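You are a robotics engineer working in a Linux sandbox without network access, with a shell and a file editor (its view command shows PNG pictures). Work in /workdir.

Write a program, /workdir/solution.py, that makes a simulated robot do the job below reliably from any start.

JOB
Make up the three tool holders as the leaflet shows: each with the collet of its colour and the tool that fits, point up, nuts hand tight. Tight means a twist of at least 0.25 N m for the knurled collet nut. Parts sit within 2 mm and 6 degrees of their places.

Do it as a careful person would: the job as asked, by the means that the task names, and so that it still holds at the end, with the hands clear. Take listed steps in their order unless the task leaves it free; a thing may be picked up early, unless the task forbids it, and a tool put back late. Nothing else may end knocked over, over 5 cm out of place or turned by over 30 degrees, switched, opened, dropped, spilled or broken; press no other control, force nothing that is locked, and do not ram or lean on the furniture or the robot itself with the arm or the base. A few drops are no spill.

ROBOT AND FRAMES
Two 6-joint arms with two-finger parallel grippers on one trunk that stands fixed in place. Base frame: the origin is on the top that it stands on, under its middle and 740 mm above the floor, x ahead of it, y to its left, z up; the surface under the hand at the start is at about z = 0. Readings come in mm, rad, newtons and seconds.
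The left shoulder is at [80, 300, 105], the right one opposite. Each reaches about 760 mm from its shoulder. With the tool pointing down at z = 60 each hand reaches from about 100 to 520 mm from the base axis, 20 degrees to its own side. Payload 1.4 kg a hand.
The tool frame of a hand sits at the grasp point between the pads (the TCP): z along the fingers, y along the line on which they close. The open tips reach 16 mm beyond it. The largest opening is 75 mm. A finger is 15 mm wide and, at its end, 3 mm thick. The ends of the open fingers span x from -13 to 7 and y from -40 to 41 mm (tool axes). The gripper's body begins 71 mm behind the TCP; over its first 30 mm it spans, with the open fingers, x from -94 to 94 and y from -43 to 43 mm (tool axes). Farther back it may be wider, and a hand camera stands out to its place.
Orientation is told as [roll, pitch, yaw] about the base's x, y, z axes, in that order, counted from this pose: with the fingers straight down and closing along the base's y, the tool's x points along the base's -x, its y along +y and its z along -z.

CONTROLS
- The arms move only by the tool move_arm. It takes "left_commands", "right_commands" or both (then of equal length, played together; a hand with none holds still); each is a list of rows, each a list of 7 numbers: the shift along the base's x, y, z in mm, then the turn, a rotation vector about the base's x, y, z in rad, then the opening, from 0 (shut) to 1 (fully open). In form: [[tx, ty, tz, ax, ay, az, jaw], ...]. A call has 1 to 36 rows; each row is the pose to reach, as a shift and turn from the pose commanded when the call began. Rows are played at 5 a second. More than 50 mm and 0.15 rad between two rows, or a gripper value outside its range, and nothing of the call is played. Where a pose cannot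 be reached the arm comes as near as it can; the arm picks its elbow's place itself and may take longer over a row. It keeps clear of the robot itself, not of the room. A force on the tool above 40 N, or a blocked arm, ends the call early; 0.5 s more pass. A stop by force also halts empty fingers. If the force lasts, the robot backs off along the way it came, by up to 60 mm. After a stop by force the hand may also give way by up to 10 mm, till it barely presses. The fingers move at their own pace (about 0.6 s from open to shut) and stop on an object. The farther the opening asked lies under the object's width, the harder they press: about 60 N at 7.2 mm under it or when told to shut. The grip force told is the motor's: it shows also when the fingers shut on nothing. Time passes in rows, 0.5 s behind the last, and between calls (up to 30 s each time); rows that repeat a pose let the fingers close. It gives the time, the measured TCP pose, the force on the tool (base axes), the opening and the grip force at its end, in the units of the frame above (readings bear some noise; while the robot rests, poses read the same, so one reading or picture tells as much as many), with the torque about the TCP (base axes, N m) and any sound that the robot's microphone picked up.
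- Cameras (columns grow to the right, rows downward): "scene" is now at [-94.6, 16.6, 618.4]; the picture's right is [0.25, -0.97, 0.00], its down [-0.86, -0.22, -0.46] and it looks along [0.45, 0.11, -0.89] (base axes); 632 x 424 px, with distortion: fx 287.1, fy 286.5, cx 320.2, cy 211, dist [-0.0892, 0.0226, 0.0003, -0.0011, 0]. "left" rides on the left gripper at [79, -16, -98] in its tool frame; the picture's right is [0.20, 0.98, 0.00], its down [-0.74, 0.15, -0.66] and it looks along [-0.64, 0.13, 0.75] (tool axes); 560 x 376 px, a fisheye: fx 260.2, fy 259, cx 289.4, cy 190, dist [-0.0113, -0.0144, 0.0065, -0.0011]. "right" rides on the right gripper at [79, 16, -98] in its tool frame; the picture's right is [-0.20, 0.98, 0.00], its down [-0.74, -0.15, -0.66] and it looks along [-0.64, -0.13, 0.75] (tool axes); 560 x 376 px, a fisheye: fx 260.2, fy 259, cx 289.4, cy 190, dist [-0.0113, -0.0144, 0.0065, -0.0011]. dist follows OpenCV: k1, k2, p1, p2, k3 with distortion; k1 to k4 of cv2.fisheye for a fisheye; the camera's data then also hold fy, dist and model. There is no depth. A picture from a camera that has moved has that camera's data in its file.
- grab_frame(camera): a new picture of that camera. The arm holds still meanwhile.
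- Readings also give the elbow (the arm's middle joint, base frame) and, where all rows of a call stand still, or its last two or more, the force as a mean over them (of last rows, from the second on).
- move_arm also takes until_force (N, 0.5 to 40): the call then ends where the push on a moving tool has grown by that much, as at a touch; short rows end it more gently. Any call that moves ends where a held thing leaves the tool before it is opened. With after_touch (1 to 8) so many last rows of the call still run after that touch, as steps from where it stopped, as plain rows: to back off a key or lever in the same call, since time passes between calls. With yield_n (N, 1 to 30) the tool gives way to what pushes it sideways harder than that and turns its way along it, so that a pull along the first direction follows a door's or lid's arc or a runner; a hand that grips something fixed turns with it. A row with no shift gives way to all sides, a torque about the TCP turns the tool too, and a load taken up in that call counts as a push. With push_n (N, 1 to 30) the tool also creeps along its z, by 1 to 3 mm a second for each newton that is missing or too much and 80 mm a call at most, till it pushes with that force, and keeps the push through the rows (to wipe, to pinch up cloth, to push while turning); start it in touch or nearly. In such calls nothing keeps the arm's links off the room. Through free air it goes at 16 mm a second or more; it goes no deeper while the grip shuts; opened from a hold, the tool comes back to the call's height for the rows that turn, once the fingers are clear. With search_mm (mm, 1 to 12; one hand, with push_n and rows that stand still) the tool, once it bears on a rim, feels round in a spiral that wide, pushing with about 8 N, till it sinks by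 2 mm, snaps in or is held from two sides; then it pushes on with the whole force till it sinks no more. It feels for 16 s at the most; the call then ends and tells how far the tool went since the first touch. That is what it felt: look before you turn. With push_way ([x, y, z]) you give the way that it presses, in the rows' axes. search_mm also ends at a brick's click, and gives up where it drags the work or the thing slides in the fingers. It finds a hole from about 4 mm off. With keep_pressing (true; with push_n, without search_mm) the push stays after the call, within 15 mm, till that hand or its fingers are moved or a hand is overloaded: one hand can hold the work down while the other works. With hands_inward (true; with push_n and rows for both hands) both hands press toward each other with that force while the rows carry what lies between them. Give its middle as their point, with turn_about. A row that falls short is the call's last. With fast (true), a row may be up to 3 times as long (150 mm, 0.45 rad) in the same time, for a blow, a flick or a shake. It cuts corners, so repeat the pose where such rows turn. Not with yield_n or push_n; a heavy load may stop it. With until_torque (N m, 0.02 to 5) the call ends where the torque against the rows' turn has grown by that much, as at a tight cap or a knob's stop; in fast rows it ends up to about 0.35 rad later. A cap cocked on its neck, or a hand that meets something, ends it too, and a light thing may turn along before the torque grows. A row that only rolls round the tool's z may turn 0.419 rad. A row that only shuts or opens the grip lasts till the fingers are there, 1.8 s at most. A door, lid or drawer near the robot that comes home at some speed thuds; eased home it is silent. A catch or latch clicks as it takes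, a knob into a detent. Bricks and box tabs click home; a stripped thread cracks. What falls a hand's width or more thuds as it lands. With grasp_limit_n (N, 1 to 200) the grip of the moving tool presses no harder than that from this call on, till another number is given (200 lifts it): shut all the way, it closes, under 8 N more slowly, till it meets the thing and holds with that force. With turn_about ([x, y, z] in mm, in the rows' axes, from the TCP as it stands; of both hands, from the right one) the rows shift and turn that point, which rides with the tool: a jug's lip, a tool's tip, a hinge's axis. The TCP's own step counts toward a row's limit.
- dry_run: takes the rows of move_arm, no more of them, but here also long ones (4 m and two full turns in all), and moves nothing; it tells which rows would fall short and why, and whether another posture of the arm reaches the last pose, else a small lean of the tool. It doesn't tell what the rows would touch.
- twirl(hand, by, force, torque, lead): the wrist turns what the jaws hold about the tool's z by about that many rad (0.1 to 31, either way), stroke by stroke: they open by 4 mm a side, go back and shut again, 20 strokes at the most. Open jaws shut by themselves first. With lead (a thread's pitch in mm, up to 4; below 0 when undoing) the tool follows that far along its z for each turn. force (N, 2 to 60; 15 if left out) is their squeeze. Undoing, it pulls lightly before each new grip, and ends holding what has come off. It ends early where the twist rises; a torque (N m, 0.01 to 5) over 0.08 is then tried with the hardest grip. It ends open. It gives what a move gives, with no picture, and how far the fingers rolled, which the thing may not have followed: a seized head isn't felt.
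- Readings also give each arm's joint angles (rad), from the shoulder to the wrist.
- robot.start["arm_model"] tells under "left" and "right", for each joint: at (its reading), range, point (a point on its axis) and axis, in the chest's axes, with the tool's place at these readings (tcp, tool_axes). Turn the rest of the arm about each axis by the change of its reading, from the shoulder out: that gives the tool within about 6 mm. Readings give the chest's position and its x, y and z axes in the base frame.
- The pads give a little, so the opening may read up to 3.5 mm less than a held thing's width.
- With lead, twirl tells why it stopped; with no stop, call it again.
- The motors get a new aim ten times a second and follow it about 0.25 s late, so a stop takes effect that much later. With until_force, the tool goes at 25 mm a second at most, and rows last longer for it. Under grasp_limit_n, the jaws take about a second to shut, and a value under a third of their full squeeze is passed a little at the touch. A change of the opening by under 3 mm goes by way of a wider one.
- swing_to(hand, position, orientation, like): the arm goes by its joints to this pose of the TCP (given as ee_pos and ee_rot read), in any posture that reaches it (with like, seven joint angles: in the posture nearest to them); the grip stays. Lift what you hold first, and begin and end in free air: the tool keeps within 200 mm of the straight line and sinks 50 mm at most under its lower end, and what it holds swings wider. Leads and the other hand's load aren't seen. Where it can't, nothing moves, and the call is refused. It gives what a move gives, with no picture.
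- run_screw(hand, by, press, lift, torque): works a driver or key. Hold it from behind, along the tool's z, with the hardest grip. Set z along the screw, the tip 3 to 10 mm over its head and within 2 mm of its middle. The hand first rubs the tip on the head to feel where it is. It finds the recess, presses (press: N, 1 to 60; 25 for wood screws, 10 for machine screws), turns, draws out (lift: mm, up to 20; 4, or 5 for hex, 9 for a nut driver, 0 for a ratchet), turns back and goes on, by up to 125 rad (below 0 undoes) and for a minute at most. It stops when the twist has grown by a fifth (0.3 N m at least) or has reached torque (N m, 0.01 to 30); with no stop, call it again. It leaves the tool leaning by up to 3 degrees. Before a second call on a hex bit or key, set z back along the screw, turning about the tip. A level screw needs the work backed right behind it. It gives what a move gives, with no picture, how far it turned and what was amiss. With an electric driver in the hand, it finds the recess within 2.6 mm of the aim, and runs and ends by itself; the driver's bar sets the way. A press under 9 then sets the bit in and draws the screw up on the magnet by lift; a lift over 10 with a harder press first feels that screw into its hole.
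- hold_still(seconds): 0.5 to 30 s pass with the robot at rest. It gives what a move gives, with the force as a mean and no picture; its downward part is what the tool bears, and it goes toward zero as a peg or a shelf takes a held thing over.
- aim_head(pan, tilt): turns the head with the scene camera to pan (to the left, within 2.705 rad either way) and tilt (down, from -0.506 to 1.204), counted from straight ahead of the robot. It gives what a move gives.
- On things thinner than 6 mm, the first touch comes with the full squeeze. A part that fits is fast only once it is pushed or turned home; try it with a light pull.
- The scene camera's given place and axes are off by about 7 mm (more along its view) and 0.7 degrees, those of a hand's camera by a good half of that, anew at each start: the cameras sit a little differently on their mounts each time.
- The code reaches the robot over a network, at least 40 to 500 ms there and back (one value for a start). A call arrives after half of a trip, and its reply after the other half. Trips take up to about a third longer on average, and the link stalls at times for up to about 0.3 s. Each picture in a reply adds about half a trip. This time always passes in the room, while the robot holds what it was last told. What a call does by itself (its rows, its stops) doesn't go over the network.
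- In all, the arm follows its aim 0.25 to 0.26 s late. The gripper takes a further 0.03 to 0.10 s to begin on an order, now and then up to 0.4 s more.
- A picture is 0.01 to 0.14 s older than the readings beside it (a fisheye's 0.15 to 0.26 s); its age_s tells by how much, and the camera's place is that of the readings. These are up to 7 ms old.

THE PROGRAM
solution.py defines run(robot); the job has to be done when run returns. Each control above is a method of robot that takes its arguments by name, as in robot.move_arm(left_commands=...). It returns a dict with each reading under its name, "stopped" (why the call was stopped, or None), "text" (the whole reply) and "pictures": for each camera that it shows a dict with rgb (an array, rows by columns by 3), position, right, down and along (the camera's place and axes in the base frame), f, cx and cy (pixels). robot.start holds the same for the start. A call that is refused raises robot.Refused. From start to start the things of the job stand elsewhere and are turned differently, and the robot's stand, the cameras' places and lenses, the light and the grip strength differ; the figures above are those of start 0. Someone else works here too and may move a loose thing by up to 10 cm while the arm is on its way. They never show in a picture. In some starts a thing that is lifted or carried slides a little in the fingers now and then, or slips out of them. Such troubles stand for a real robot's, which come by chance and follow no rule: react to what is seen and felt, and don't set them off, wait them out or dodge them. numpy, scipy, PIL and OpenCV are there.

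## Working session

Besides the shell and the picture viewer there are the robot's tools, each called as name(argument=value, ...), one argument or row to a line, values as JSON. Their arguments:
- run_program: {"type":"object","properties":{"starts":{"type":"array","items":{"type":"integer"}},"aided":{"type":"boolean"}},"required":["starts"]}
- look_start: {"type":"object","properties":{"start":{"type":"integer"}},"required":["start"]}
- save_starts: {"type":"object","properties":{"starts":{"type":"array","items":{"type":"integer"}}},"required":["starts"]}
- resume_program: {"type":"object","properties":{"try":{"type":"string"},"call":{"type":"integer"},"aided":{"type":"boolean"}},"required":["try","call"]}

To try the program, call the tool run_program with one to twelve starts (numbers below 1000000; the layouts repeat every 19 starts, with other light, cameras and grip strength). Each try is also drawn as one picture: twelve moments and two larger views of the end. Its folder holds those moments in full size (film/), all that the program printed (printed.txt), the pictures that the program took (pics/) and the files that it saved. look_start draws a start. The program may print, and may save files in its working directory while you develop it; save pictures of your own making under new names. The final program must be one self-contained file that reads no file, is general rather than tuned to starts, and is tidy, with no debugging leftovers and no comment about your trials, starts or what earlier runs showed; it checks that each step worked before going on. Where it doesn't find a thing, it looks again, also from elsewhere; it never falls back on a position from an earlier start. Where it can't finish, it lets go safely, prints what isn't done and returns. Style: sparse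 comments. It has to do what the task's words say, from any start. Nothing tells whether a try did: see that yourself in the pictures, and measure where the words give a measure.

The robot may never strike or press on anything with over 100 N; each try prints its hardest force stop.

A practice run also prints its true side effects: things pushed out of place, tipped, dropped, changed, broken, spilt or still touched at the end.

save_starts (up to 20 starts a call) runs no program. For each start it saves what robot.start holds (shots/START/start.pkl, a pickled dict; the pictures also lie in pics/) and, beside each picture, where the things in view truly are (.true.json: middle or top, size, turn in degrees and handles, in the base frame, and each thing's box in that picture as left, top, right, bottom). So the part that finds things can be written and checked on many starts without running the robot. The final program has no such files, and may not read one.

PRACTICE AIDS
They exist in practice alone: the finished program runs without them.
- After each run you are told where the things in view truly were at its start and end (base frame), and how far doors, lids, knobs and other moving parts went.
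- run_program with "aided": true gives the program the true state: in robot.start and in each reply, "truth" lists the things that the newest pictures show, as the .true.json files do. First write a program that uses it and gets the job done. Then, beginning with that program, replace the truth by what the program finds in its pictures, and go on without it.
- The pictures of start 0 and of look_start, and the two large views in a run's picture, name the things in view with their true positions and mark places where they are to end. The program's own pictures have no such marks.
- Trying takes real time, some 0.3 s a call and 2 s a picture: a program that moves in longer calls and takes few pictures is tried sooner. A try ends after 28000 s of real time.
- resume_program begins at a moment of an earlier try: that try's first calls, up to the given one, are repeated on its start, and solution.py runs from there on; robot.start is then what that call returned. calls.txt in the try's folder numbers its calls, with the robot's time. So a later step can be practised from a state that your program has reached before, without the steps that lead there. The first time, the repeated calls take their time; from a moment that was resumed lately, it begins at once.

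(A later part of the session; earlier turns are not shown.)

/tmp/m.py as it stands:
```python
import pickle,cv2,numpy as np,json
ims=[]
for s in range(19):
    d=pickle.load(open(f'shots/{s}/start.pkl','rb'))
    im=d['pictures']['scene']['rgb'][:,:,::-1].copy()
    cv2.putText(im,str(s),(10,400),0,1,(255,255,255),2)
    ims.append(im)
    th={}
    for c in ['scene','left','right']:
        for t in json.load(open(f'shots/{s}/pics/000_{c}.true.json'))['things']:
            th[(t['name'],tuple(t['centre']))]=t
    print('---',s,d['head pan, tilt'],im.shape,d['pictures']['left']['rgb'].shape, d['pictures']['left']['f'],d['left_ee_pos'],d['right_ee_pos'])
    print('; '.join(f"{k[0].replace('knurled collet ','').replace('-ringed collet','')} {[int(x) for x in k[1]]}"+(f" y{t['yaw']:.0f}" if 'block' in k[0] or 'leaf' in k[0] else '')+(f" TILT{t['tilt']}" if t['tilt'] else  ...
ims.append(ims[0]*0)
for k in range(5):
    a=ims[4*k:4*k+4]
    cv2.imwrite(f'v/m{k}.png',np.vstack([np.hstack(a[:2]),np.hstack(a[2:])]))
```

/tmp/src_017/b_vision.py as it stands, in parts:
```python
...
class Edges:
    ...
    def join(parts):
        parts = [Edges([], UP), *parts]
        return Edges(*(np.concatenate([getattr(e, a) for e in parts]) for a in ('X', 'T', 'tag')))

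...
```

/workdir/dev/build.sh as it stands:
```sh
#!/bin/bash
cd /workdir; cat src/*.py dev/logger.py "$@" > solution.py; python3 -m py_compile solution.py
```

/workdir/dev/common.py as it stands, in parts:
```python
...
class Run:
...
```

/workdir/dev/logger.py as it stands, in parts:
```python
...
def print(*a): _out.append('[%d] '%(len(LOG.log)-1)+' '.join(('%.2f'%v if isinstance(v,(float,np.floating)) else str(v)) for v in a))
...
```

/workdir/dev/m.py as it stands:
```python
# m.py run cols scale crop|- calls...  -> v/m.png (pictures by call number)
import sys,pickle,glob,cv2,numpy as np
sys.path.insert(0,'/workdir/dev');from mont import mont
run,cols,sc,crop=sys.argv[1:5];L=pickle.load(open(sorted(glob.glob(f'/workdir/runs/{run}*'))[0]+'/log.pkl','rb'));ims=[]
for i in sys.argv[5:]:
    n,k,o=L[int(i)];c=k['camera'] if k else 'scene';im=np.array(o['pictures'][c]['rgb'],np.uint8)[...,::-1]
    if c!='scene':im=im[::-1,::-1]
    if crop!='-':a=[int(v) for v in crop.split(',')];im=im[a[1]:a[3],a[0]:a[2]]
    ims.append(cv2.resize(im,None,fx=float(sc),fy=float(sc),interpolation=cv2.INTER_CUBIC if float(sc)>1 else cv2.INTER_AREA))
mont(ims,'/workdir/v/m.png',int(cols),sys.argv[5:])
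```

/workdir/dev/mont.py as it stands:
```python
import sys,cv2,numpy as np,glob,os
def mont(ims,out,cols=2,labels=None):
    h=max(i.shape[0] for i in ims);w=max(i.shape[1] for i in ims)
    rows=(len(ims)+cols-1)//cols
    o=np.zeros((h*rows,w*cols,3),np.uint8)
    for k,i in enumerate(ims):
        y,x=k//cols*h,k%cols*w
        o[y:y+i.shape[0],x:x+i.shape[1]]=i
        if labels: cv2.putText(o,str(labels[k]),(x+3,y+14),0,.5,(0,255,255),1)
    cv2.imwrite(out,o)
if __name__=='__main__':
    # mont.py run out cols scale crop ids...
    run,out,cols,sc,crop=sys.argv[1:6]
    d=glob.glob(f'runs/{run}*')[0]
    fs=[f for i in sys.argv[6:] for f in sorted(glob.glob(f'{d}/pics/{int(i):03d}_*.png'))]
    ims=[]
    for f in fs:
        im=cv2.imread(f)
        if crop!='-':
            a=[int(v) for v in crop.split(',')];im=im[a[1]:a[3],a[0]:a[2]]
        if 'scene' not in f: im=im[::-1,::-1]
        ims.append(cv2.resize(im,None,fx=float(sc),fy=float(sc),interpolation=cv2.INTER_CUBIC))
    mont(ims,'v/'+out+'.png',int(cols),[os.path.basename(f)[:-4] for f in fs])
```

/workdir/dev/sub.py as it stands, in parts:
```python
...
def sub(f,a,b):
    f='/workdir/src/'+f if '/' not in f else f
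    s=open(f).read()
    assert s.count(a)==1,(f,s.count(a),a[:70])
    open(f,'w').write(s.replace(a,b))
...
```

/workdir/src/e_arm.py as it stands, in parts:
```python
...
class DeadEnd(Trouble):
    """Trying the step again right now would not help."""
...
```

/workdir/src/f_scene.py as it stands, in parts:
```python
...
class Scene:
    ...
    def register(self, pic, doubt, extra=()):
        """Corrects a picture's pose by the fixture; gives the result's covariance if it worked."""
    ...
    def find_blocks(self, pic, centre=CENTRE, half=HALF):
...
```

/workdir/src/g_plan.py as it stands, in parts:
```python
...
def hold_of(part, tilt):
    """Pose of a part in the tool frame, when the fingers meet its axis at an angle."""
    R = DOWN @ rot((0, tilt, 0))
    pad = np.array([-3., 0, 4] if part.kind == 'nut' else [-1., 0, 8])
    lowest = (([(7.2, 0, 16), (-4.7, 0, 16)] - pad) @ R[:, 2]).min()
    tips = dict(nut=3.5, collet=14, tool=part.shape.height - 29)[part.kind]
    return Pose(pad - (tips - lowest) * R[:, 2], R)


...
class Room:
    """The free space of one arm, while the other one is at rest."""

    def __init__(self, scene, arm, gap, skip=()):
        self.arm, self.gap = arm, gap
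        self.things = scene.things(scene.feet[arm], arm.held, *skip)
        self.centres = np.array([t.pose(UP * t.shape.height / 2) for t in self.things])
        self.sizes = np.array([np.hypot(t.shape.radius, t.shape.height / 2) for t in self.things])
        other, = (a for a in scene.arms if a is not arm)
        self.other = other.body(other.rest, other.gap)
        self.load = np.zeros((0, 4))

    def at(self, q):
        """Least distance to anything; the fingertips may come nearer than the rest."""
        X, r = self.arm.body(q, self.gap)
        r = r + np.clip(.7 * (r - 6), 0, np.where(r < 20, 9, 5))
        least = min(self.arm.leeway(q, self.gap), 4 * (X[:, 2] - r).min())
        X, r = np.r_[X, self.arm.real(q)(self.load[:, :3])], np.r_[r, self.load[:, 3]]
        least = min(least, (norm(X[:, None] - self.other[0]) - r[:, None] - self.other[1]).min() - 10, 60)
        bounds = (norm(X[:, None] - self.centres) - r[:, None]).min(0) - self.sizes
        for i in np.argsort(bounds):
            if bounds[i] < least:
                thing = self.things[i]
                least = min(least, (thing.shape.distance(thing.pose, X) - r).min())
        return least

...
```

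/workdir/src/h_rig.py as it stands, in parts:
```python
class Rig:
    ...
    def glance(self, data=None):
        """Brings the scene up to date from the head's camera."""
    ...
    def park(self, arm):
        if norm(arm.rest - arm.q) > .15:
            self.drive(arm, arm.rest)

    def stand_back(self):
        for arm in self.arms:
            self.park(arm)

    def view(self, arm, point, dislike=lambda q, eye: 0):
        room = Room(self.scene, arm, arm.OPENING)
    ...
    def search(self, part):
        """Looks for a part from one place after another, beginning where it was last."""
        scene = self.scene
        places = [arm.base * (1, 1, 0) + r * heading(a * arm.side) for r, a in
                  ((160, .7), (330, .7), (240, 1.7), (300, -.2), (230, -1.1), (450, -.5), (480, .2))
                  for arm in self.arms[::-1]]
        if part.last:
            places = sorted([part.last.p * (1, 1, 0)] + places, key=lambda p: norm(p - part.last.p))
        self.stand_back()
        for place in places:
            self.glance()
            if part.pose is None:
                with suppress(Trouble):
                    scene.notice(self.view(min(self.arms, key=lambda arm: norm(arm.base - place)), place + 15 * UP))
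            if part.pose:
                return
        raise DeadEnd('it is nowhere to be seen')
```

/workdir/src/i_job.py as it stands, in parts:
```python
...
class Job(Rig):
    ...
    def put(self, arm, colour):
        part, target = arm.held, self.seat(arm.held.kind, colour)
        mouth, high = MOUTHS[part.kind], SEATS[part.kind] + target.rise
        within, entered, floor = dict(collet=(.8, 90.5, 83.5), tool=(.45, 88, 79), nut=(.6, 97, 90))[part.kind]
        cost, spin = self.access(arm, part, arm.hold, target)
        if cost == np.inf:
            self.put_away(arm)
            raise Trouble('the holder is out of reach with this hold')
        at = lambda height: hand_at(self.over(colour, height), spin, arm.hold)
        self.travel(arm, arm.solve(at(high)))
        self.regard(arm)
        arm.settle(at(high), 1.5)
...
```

```bash
cd /workdir; cat > /tmp/a.py <<'E'
exec(open('/workdir/dev/common.py').read())
for d in sorted(glob.glob('runs/018*')):
    R=Run(d[5:]);o=[]
    for i,(n,k,_) in enumerate(R.L[:23]):
        if n=='grab_frame':
            pic,J,a=R.pic(i)
            if a is None:J.scene.register(pic,J.HEAD_DOUBT)
            J.scene.find_blocks(pic);p=J.scene.tool_block.pose
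            o.append(k['camera'][0]+('-' if p is None else '%d,%d'%tuple(p.p[:2])+':'+''.join(str(t.slot) for t in J.scene.tools.values())))
    print(d[9:],*o)
E
python3 /tmp/a.py
```

```text
start11 l209,-364:021 l- l211,-369:021 l- l208,-365:021 r- r- r- r209,-364:021 s-
start14 l- l- l- l- r- r- r- r- s- s-
start16 l- l- l- l- r- r- r- r- s- s-
start17 l180,-284:021 l- l- l- r- r- r- r181,-284:021 s- s-
start18 l- l- l- l- r- r- r- r- s- s-
start20 l182,-289:021 l- l184,-293:021 l- r- r- r- r- s182,-288:021 s182,-288:021
start23 l304,-414:021 l- l- l- r- r- r- r305,-404:021 s- s-
start28 l179,-342:021 l- l182,-347:021 l178,-346:021 r- r- r- r178,-337:021 s- s-
start34 l178,-331:021 l- l- l- r- r- r- r179,-329:021 s- s-
start44 l- l- l- l- r- r- r- r244,-564:021 s- s-
start5 l302,-379:021 l- l307,-382:021 l- r301,-373:021 r- r300,-374:021 r301,-375:021 s- s-
start8 l171,-371:021 l- l- l- r- r- r- r- s- s-
```

```bash
cd /workdir; cat > /tmp/a.py <<'E'
exec(open('/workdir/dev/common.py').read())
for d in sorted(glob.glob('runs/018*')):
    R=Run(d[5:]);o=[];txt=open(d+'/log.txt').read();e=int([l for l in txt.split('\n') if 'tool red it is nowhere' in l][0][1:].split(']')[0])
    for i in range(e-56,e):
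        n,k,_=R.L[i]
        if n=='grab_frame':
            pic,J,a=R.pic(i)
            if a is None:J.scene.register(pic,J.HEAD_DOUBT)
            J.scene.find_blocks(pic);p=J.scene.tool_block.pose
            o.append(k['camera'][0]+('' if p is None else '%d,%d'%tuple(p.p[:2])+':'+''.join(str(t.slot) for t in J.scene.tools.values())))
    print(d[9:],*o)
E
python3 /tmp/a.py | cut -c1-260
```

```text
start11 l210,-363:021 s s r210,-365:021 s l s r s l s r s l s s l s r s l s r s l s r s
start14 s s r s l s r342,-485:021 s l s r s343,-486:021 l s r s l s r s l s r s l s r s
start16 s s r180,-429:021 s l s r s l s r s l s r s l s r s l s r s l s r s
start17 s180,-285:021 s r s180,-286:021 l s r s180,-286:021 l s r s180,-285:021 l s r s l s r s l s r s l s r s180,-285:021
start18 s s r166,-389:021 s l s r s l s r s l s r s l s r s l s r s l s r s
start20 s182,-289:021 s182,-289:021 r s182,-289:021 l s182,-289:021 r s182,-289:021 l s182,-289:021 r s182,-289:021 l s182,-289:021 r s182,-289:021 l s182,-289:021 r s l s182,-289:021 r s l s182,-289:021 r s182,-289:021
start23 r s s r303,-403:021 s l s r304,-404:021 s306,-405:021 l s r s l s s l s r s l s r s l s r s
start28 s180,-339:021 s r s180,-339:021 l s r s l s r s180,-340:021 l s r s l s r s l s r s l s r s
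start34 s s r s179,-330:021 l s r s179,-330:021 l s r s179,-330:021 l s r s179,-330:021 l s r s l s r s l s r s
start44 s s r243,-564:021 s l s r244,-566:021 s l s r s l s r s l s r s l s r s244,-569:021 l s r s
start5 s s r s302,-375:021 l s r s302,-375:021 l s r s302,-375:021 l s r s l s r s l s r s l s r s
start8 s s r171,-368:021 s l s r s l s r s172,-368:021 l s r s l s r s l s r s l s r s
```

```bash
cd /workdir; cat > /tmp/a.py <<'E'
exec(open('/workdir/dev/common.py').read())
ims=[];names=[]
for s in (14,17,20,28,34,5):
    R=Run('018_start%d'%s);txt=open(R.dir+'/log.txt').read();e=int([l for l in txt.split('\n') if 'tool red it is nowhere' in l][0][1:].split(']')[0])
    i=[i for i in range(e-54,e) if R.L[i][0]=='grab_frame' and R.L[i][1]['camera']=='right'][0]
    pic,J,a=R.pic(i);ims.append(pic.rgb[::-1,::-1,::-1].astype(np.uint8));names.append('%d %d'%(s,i))
mont(ims,'v/m.png',3,names)
E
python3 /tmp/a.py
```

```text
(no output)
```

View /workdir/v/m.png

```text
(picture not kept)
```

```bash
cd /workdir; cat > /tmp/e.py <<'E'
import sys;sys.path.insert(0,'/workdir/dev')
from sub import *
sub('g_plan.py','collet=14','collet=15')
sub('i_job.py','collet=(.8, 90.5, 83.5)','collet=(.8, 94.5, 83)')
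sub('g_plan.py','''        self.load = np.zeros((0, 4))

''','''        self.load, self.floor = np.zeros((0, 4)), 0 if scene.tool_block.pose else 95

''')
sub('g_plan.py','''4 * (X[:, 2] - r).min())''','''4 * (X[:, 2] - r - self.floor * (r < 55)).min())''')
sub('g_plan.py','''    """The free space of one arm, while the other one is at rest."""''','''    """The free space of one arm, while the other one is at rest. The hand stays high until the tools are found."""''')
sub('h_rig.py','''            self.park(arm)
        self.glance()
''','''            self.park(arm)
        self.search(scene.tools['red'])
''')
sub('h_rig.py','''        raise DeadEnd('it is nowhere to be seen')''','''        raise DeadEnd(f'the {part.name} is nowhere to be seen')''')
E
python3 /tmp/e.py; sed -n '/def search/,$p' src/h_rig.py; grep -n "before is None or" src/f_scene.py; dev/build.sh
```

```text
    def search(self, part):
        """Looks for a part from one place after another, beginning where it was last."""
        scene = self.scene
        places = [arm.base * (1, 1, 0) + r * heading(a * arm.side) for r, a in
                  ((160, .7), (330, .7), (240, 1.7), (300, -.2), (230, -1.1), (450, -.5), (480, .2))
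                  for arm in self.arms[::-1]]
        if part.last:
            places = sorted([part.last.p * (1, 1, 0)] + places, key=lambda p: norm(p - part.last.p))
        self.stand_back()
        for place in places:
            self.glance()
            if part.pose is None:
                with suppress(Trouble):
                    scene.notice(self.view(min(self.arms, key=lambda arm: norm(arm.base - place)), place + 15 * UP))
            if part.pose:
                return
        raise DeadEnd(f'the {part.name} is nowhere to be seen')


269:        if before is None or jump > 130 and None not in slots:
```

```bash
cd /workdir; dev/build.sh && echo built; timeout 200 python3 dev/t_plan.py 14 16 | cut -c1-200
```

```text
built
14 l.35:.0 r.20:.0 r.20:.0 r.35:.2 r.35:.0 r.35:.0 l.35:.3 [r.20 2.8] r.35:.4 [r.00 2.8] r.35:.4 [r.00 2.8] 11
16 r.20:.1 r.20:.0 r.65:.3 r.35:.3 r.20:.3 (0.6) r.35:.1 r.35:.3 [r.20 2.8] r.35:.3 [r.00 2.8] r.35:.3 [r.00 2.8] 11
```

run_program(
  starts=[33,28],
)

```text
start 33: the program ran to its end; ended at 1312 s after 812 calls; force stops 0; side effects: none; picture: runs/019_start33/film.png
truly, at the start (base frame, mm): red-ringed collet middle [371.0, 163.0, 17.0], turned 30.0 degrees; thin end mill middle [375.0, -537.0, 37.0], turned -53.0 degrees; yellow-ringed collet middle [130.0, 33.0, 17.0], turned -121.0 degrees; spotting drill middle [308.0, -447.0, 41.0], turned -53.0 degrees; blue-ringed collet middle [462.0, -70.0, 17.0], turned 73.0 degrees; thick end mill middle [341.0, -492.0, 46.0], turned -53.0 degrees; knurled collet nut middle [424.0, -145.0, 11.0], turned -31.0 degrees; knurled collet nut middle [394.0, 74.0, 11.0], turned -128.0 degrees; knurled collet nut middle [154.0, -190.0, 11.0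], turned 149.0 degrees; tool block middle [341.0, -492.0, 13.0], turned -53.0 degrees; collet block middle [285.0, 140.0, 9.0], turned -90.0 degrees; magnifying glass middle [670.0, 310.0, 9.0], turned -70.0 degrees; leaflet middle [625.0, -64.0, 133.0], turned -95.0 degrees
truly, at the end (base frame, mm): red-ringed collet middle [310.0, -50.0, 94.0], turned -3.0 degrees; thin end mill middle [310.0, -50.0, 110.0], turned 43.0 degrees; yellow-ringed collet middle [310.0, -150.0, 94.0], turned -180.0 degrees; spotting drill middle [181.0, -76.0, 37.0], turned 44.0 degrees; blue-ringed collet middle [310.0, -250.0, 94.0], turned 60.0 degrees; thick end mill middle [310.0, -250.0, 119.0], turned -5.0 degrees; knurled collet nut middle [424.0, -145.0, 11.0], turned -31.0 degrees; knurled collet nut middle [310.0, -50.0, 100.0], turned -175.0 degrees; knurled collet nut middle [310.0, -250.0, 100.0], turned 140.0 degrees; tool block middle [341.0, -492.0, 13.0], turned -53.0 degrees
[167] regard 0.82 0.90 [ 8.1  -0.65  0.77] SLID 
[182] regard 0.66 0.77 [ 5.45 -0.54  0.39] SLID 
[436] TROUBLE tool yellow out of reach
[438] regard 0.95 0.90 [-13.68   0.94   1.42] SLID 
[444] TROUBLE tool yellow the holder is out of reach with this hold
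[447] TROUBLE tool yellow it is not where it was
[501] TROUBLE tool yellow the tool for the yellow holder is nowhere to be seen
[645] TIGHT 25.89 0.84
[752] TIGHT 25.67 0.75
[811] TROUBLE tool yellow the tool for the yellow holder is nowhere to be seen
[812] Not done: the yellow holder, from its tool on (the tool for the yellow holder is nowhere to be seen).

start 28: the program ran to its end; ended at 991 s after 574 calls; force stops 0; side effects: none; picture: runs/019_start28/film.png
truly, at the start (base frame, mm): red-ringed collet middle [154.0, 238.0, 17.0], turned -108.0 degrees; yellow-ringed collet middle [317.0, 185.0, 17.0], turned 157.0 degrees; spotting drill middle [160.0, -285.0, 41.0], turned -72.0 degrees; blue-ringed collet middle [120.0, -106.0, 17.0], turned 175.0 degrees; knurled collet nut middle [397.0, 154.0, 11.0], turned 88.0 degrees; knurled collet nut middle [339.0, 76.0, 11.0], turned 180.0 degrees; knurled collet nut middle [394.0, -207.0, 11.0], turned 156.0 degrees; collet block middle [235.0, 190.0, 9.0], turned -90.0 degrees; leaflet middle [553.0, -119.0, 133.0], turned -86.0 degrees; tool block middle [177.0, -338.0, 13.0], turned -72.0 degrees; magnifying glass middle [620.0, 360.0, 9.0], turned -70.0 degrees; calculator middle [620.0, -580.0, 10.0], turned -102.0 degrees
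truly, at the end (base frame, mm): red-ringed collet middle [260.0, 0.0, 94.0], turned -77.0 degrees; thin end mill middle [260.0, 0.0, 110.0], turned 72.0 degrees; yellow-ringed collet middle [260.0, -100.0, 94.0], turned 120.0 degrees; spotting drill middle [260.0, -99.0, 114.0], turned 111.0 degrees; blue-ringed collet middle [260.0, -200.0, 94.0], turned 138.0 degrees; thick end mill middle [260.0, -200.0, 119.0], turned 11.0 degrees; knurled collet nut middle [260.0, 0.0, 100.0], turned 24.0 degrees; knurled collet nut middle [260.0, -100.0, 100.0], turned -166.0 degrees; knurled collet nut middle [260.0, -200.0, 100.0], turned 118.0 degrees; tool block middle [177.0, -338.0, 13.0], turned -72.0 degrees; collet block middle [235.0, 190.0, 9.0], turned -90.0 degrees
[152] regard 0.20 0.00 [  0.06   0.23 -10.48] SLID 
[188] regard 0.00 0.00 [-0. -0. 11.] SLID 
[365] TIGHT 25.92 1.08
[470] TIGHT 25.54 0.68
[569] TIGHT 25.73 0.98
```

```bash
cd /workdir; dev/p 019_start33 115 300 'look|  >|flutes 0.00' | cut -c1-120 | head -120; grep -A1 -B1 flutes runs/019_start28/log.txt | grep -v look | cut -c1-100 | head -50
```

```text
[117] check collet blue 0.65 0.90 [-0.    0.17 -0.14] 
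[118] glance 0.80 345 [-2.3  1.9 -4.5] [ 0.1 -0.2 -0. ]
[118] PLAN tool red 0.29 right 0.35 -1.05 [ 367.63 -531.43    4.33] None
[124] measure tool red 0.58 [-0.59 -0.29  0.  ] 
[131] measure tool red 0.13 [-0.17 -0.09  0.  ] 
[133] regard 0.62 0.67 [-0.15 -1.16 -0.09]  
[135] regard 0.79 0.72 [-0.09 -0.31 -0.08]  
[143] regard 0.80 0.78 [ 0.01 -0.04  0.01]  
[143] hover (0, 0, 0) [  0.07   0.35 115.06] [-0.6 -0.2  0.6]
[144]   sank [ 0.93  0.99 99.21] [2.  1.4 1.1]
[145]   sank [ 1.39  0.85 90.3 ] [ 1.3 -0.3  0.3]
[146]   sank [ 1.52  1.29 79.6 ] [1.  0.3 2. ]
[150] ring 0.00 0.92
[150] check tool red 0.56 0.46 [-0.15  0.27 -0.28] 
[151] glance 0.81 290 [-1.4  1.7 -4.1] [ 0.1 -0.1 -0. ]
[151] PLAN tool yellow 0.08 right 0.35 -0.63 [ 302.73 -444.71    4.  ] None
[156] measure tool yellow 0.76 [0.1  0.05 0.  ] 
[160] measure tool yellow 0.84 [ 0.05  0.12 -0.  ] 
[162] regard 0.93 0.87 [0.07 0.11 0.05]  
[164] regard 0.85 0.66 [ 0.01  0.07 -0.  ]  
[167] regard 0.82 0.90 [ 8.1  -0.65  0.77] SLID 
[175] regard 0.79 0.58 [-0.01  0.05 -0.01]  
[175] hover (0, 0, 0) [  0.21   0.63 114.62] [1.4 1.8 0.6]
[176]   sank [  0.08   0.26 110.76] [0.2 0.8 6.9]
[182] regard 0.66 0.77 [ 5.45 -0.54  0.39] SLID 
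[191] regard 0.55 0.00 [0.04 0.28 0.02]  
[194] regard 0.58 0.00 [0.01 0.09 0.01]  
[194] hover (0, 0, 0) [ -0.32   0.25 113.82] [-3.9 -1.3 -3.6]
[195]   sank [ -3.03  -1.12 106.75] [1.1 1.5 4.2]
[206] regard 0.67 0.00 [-0.01 -0.02 -0.  ]  
[216] regard 0.63 0.00 [0.01 0.03 0.  ]  
[226] regard 0.67 0.00 [-0.02 -0.1  -0.01]  
[236] regard 0.71 0.64 [-0.05 -0.26 -0.02]  
[236] hover (0.4, 0, 0) [  1.62   0.34 115.11] [2.8 2.5 2.2]
[237]   sank [  1.72   0.95 114.25] [ 1.   0.3 11.2]
[247] regard 0.59 0.34 [0.03 0.07 0.02]  
[254] regard 0.59 0.00 [0.03 0.16 0.02]  
[258] regard 0.60 0.00 [ 0.    0.08 -0.  ]  
[258] hover (-0.4, 0, 0) [ -0.52   0.32 114.34] [-1.  -1.8 -1.9]
[259]   sank [  0.43   0.26 110.91] [2.  0.6 7.5]
[262] regard 0.61 0.40 [-0.01 -0.06 -0.  ]  
[270] regard 0.59 0.00 [-0.   -0.02  0.  ]  
[275] regard 0.59 0.00 [0.   0.02 0.  ]  
[275] hover (1.2, 0, 0) [  1.17   0.53 113.49] [-0.9 -0.7 -0.9]
[276]   sank [  2.05   1.09 110.8 ] [1.8 1.6 8.7]
[282] regard 0.58 0.00 [0.02 0.04 0.01]  
[282] hover (-1.2, 0, 0) [ -1.14  -0.55 114.01] [1.4 0.8 0.8]
[283]   sank [ -3.36  -1.57 106.49] [1.  0.1 5.2]
[294] regard 0.68 0.00 [-0.02 -0.08 -0.01]  
[118] flutes 0.00 0.89 0.89
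[118] regard 0.74 0.89 [-0.03 -0.08 -0.02]  
[120] flutes 0.00 0.71 0.71
[120] regard 0.62 0.61 [ 0.02 -0.2   0.03]  
[131] flutes 0.00 0.68 0.68
[131] regard 0.67 0.36 [ 0.01 -0.01  0.01]  
--
[150] flutes 0.00 0.64 0.64
[150] regard 0.82 0.73 [0.02 0.16 0.  ]  
[152] flutes 10.50 0.30 0.29
[152] regard 0.20 0.00 [  0.06   0.23 -10.48] SLID 
[157] flutes 10.50 0.29 0.26
[157] regard 0.00 0.00 [0. 0. 0.]  
[165] flutes 10.50 0.28 0.23
[165] regard 0.00 0.00 [0. 0. 0.]  
[169] flutes 11.00 0.32 0.25
[169] regard 0.00 0.00 [ 0.   0.  -0.5]  
[172] flutes 11.00 0.29 0.24
[172] regard 0.00 0.00 [0. 0. 0.]  
--
[181] flutes 11.00 0.28 0.26
[181] regard 0.00 0.00 [0. 0. 0.]  
[188] flutes 0.00 0.30 0.30
[188] regard 0.00 0.00 [-0. -0. 11.] SLID 
[198] flutes 0.00 0.34 0.34
[198] regard 0.00 0.00 [0. 0. 0.]  
[208] flutes 0.00 0.41 0.41
[208] regard 0.00 0.00 [0. 0. 0.]  
--
[229] flutes 0.00 0.80 0.80
[229] regard 0.57 0.45 [-0.28  0.19 -0.23]  
[231] flutes 0.00 0.53 0.53
[231] regard 0.44 0.65 [-0.19  0.35 -0.17]  
[239] flutes 0.00 0.56 0.56
[239] regard 0.44 0.50 [-0.08  0.11 -0.07]  
[246] flutes 0.00 0.55 0.55
[246] regard 0.44 0.53 [-0.15  0.   -0.12]  
[252] flutes 0.00 0.51 0.51
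[252] regard 0.49 0.58 [-0.1  -0.   -0.07]  
```

```bash
cd /workdir; cat > dev/tools.py <<'E'
import sys,glob,re
for f in sorted(sum((glob.glob(f'/workdir/runs/{a}*/log.txt') for a in sys.argv[1:]),[])):
    o=[];on=False;last=None
    for l in open(f):
        if 'PLAN' in l:
            if last:o.append(last);last=None
            on='PLAN tool' in l
            if on:w=l.split();o.append(f'| {w[5][0]}{w[8][0]}{w[9]}')
        if not on:continue
        if 'hover' in l and last:o.append(last);last=None
        if 'sank' in l:last='%.0f'%float(l.split('[')[2].split(']')[0].split()[2])
        if 'SLID' in l:o.append('S')
    print(f.split('/')[3][:3]+f.split('/')[3][9:].rjust(4),*o,last or '')
E
python3 dev/tools.py 011 016 017 019 | cut -c1-220; dev/p 019_start28 140 216 'look|  >' | cut -c1-100; tail -1 runs/019*/log.txt; python3 dev/m.py 019_start28 4 1.6 130,40,430,340 148 150 152 165 188 208
```

```text
011   0 | rr0.80 S S S S 96 | br0.35 95 
011  13 | rr0.35 S 94 | yr0.35 | yr0.35 | yr0.35 | yr0.35 | yr0.35 | yr0.35 S S S S S 100 
011   8 | rr0.35 | rr0.35 | rr0.35 | rr0.35 | rr0.35 | rr0.35 | yl1.00 | yl1.00 S S 96 | br0.35 S S 93 
011   9 | rr0.35 | rr0.35 | rr0.35 | rr0.35 | rr0.35 | rr0.35 | yr0.20 | yr0.20 | yr0.20 | yr0.20 | yr0.20 | yr0.20 | br0.35 S 94 
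016   6 | rr0.35 79 | yr0.35 79 | br0.35 80 
016   9 | rr0.35 | rr0.35 | rr0.35 | rr0.35 111 111 78 | yr0.20 | yr0.20 | yr0.20 | yr0.40 | br0.35 78 
017  10 | rr0.35 S 80 | yr0.35 81 | br0.35 S 97 79 
017  12 | rl0.65 80 | yl0.35 110 80 | bl0.35 80 
017  15 | rr0.35 79 | yl1.00 | yl1.00 | yl1.00 80 | br0.35 79 
017  19 | rr0.80 83 | yl0.50 82 | br0.35 80 
017   2 | rr0.35 111 80 | yr0.35 S 111 111 110 111 111 111 110 111 110 111 111 111 111 111 111 111 79 | br0.50 78 
017  20 | rr0.35 81 | yl0.65 S 81 | br0.35 80 
017  25 | rr0.35 | rr0.35 79 | yr0.35 79 | br0.35 79 
017  28 | rr0.35 81 | yr0.20 | yr0.20 | yr0.40 S S S 113 111 79 | br0.35 80 
017   3 | rl0.35 | rr0.35 79 | yr0.35 81 | br0.35 79 
017   4 | rr0.35 79 | yr0.35 110 111 80 | br0.35 S S S 79 
017   5 | rl0.35 | rr1.00 | yr0.65 | yr0.35 79 | br0.35 80 
017   7 | rr0.35 83 | yr0.35 79 | br0.50 78 
019  28 | rr0.35 80 | yr0.20 S S 99 87 | br0.35 80 
019  33 | rr0.35 80 | yr0.35 S S 111 107 114 111 111 106 111 115 110 107 114 S 81 | yr0.35 | br0.35 79 
[144] measure tool yellow 0.69 [ 0.1   0.22 -0.  ] 
[148] measure tool yellow 0.00 [0. 0. 0.] 
[150] flutes 0.00 0.64 0.64
[150] regard 0.82 0.73 [0.02 0.16 0.  ]  
[152] flutes 10.50 0.30 0.29
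[152] regard 0.20 0.00 [  0.06   0.23 -10.48] SLID 
[157] flutes 10.50 0.29 0.26
[157] regard 0.00 0.00 [0. 0. 0.]  
[165] flutes 10.50 0.28 0.23
[165] regard 0.00 0.00 [0. 0. 0.]  
[169] flutes 11.00 0.32 0.25
[169] regard 0.00 0.00 [ 0.   0.  -0.5]  
[172] flutes 11.00 0.29 0.24
[172] regard 0.00 0.00 [0. 0. 0.]  
[172] hover (0, 0, 0) [  2.39   0.69 114.13] [-2.3 -2.1 -2.5]
[173]   sank [  1.48  -0.16 101.41] [0.7 1.  0.6]
[174]   sank [ 1.87  1.75 99.2 ] [-0.3  1.1  5.5]
[181] flutes 11.00 0.28 0.26
[181] regard 0.00 0.00 [0. 0. 0.]  
[188] flutes 0.00 0.30 0.30
[188] regard 0.00 0.00 [-0. -0. 11.] SLID 
[198] flutes 0.00 0.34 0.34
[198] regard 0.00 0.00 [0. 0. 0.]  
[208] flutes 0.00 0.41 0.41
[208] regard 0.00 0.00 [0. 0. 0.]  
[208] hover (0, 0, 0) [  6.84  -2.7  103.27] [1.2 2.5 9.9]
[209]   sank [ 4.2  -3.01 96.71] [ 1.1 -0.4  5.8]
[210]   sank [ 3.4  -2.57 87.37] [ 0.6  0.9 11.6]
[211]   sank [ 3.57 -2.84 87.03] [-0.8 -0.3 16.4]
[215] ring 0.00 0.96
[215] check tool yellow 0.69 0.47 [ 0.13  0.27 -0.09] 
[216] glance 0.76 264 [-1.4  1.5 -0.8] [-0.1 -0.1 -0.1]
[216] PLAN tool blue 0.59 right 0.35 -1.05 [ 180.34 -340.09    3.98] Nonetail: option used in invalid context -- 1
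```

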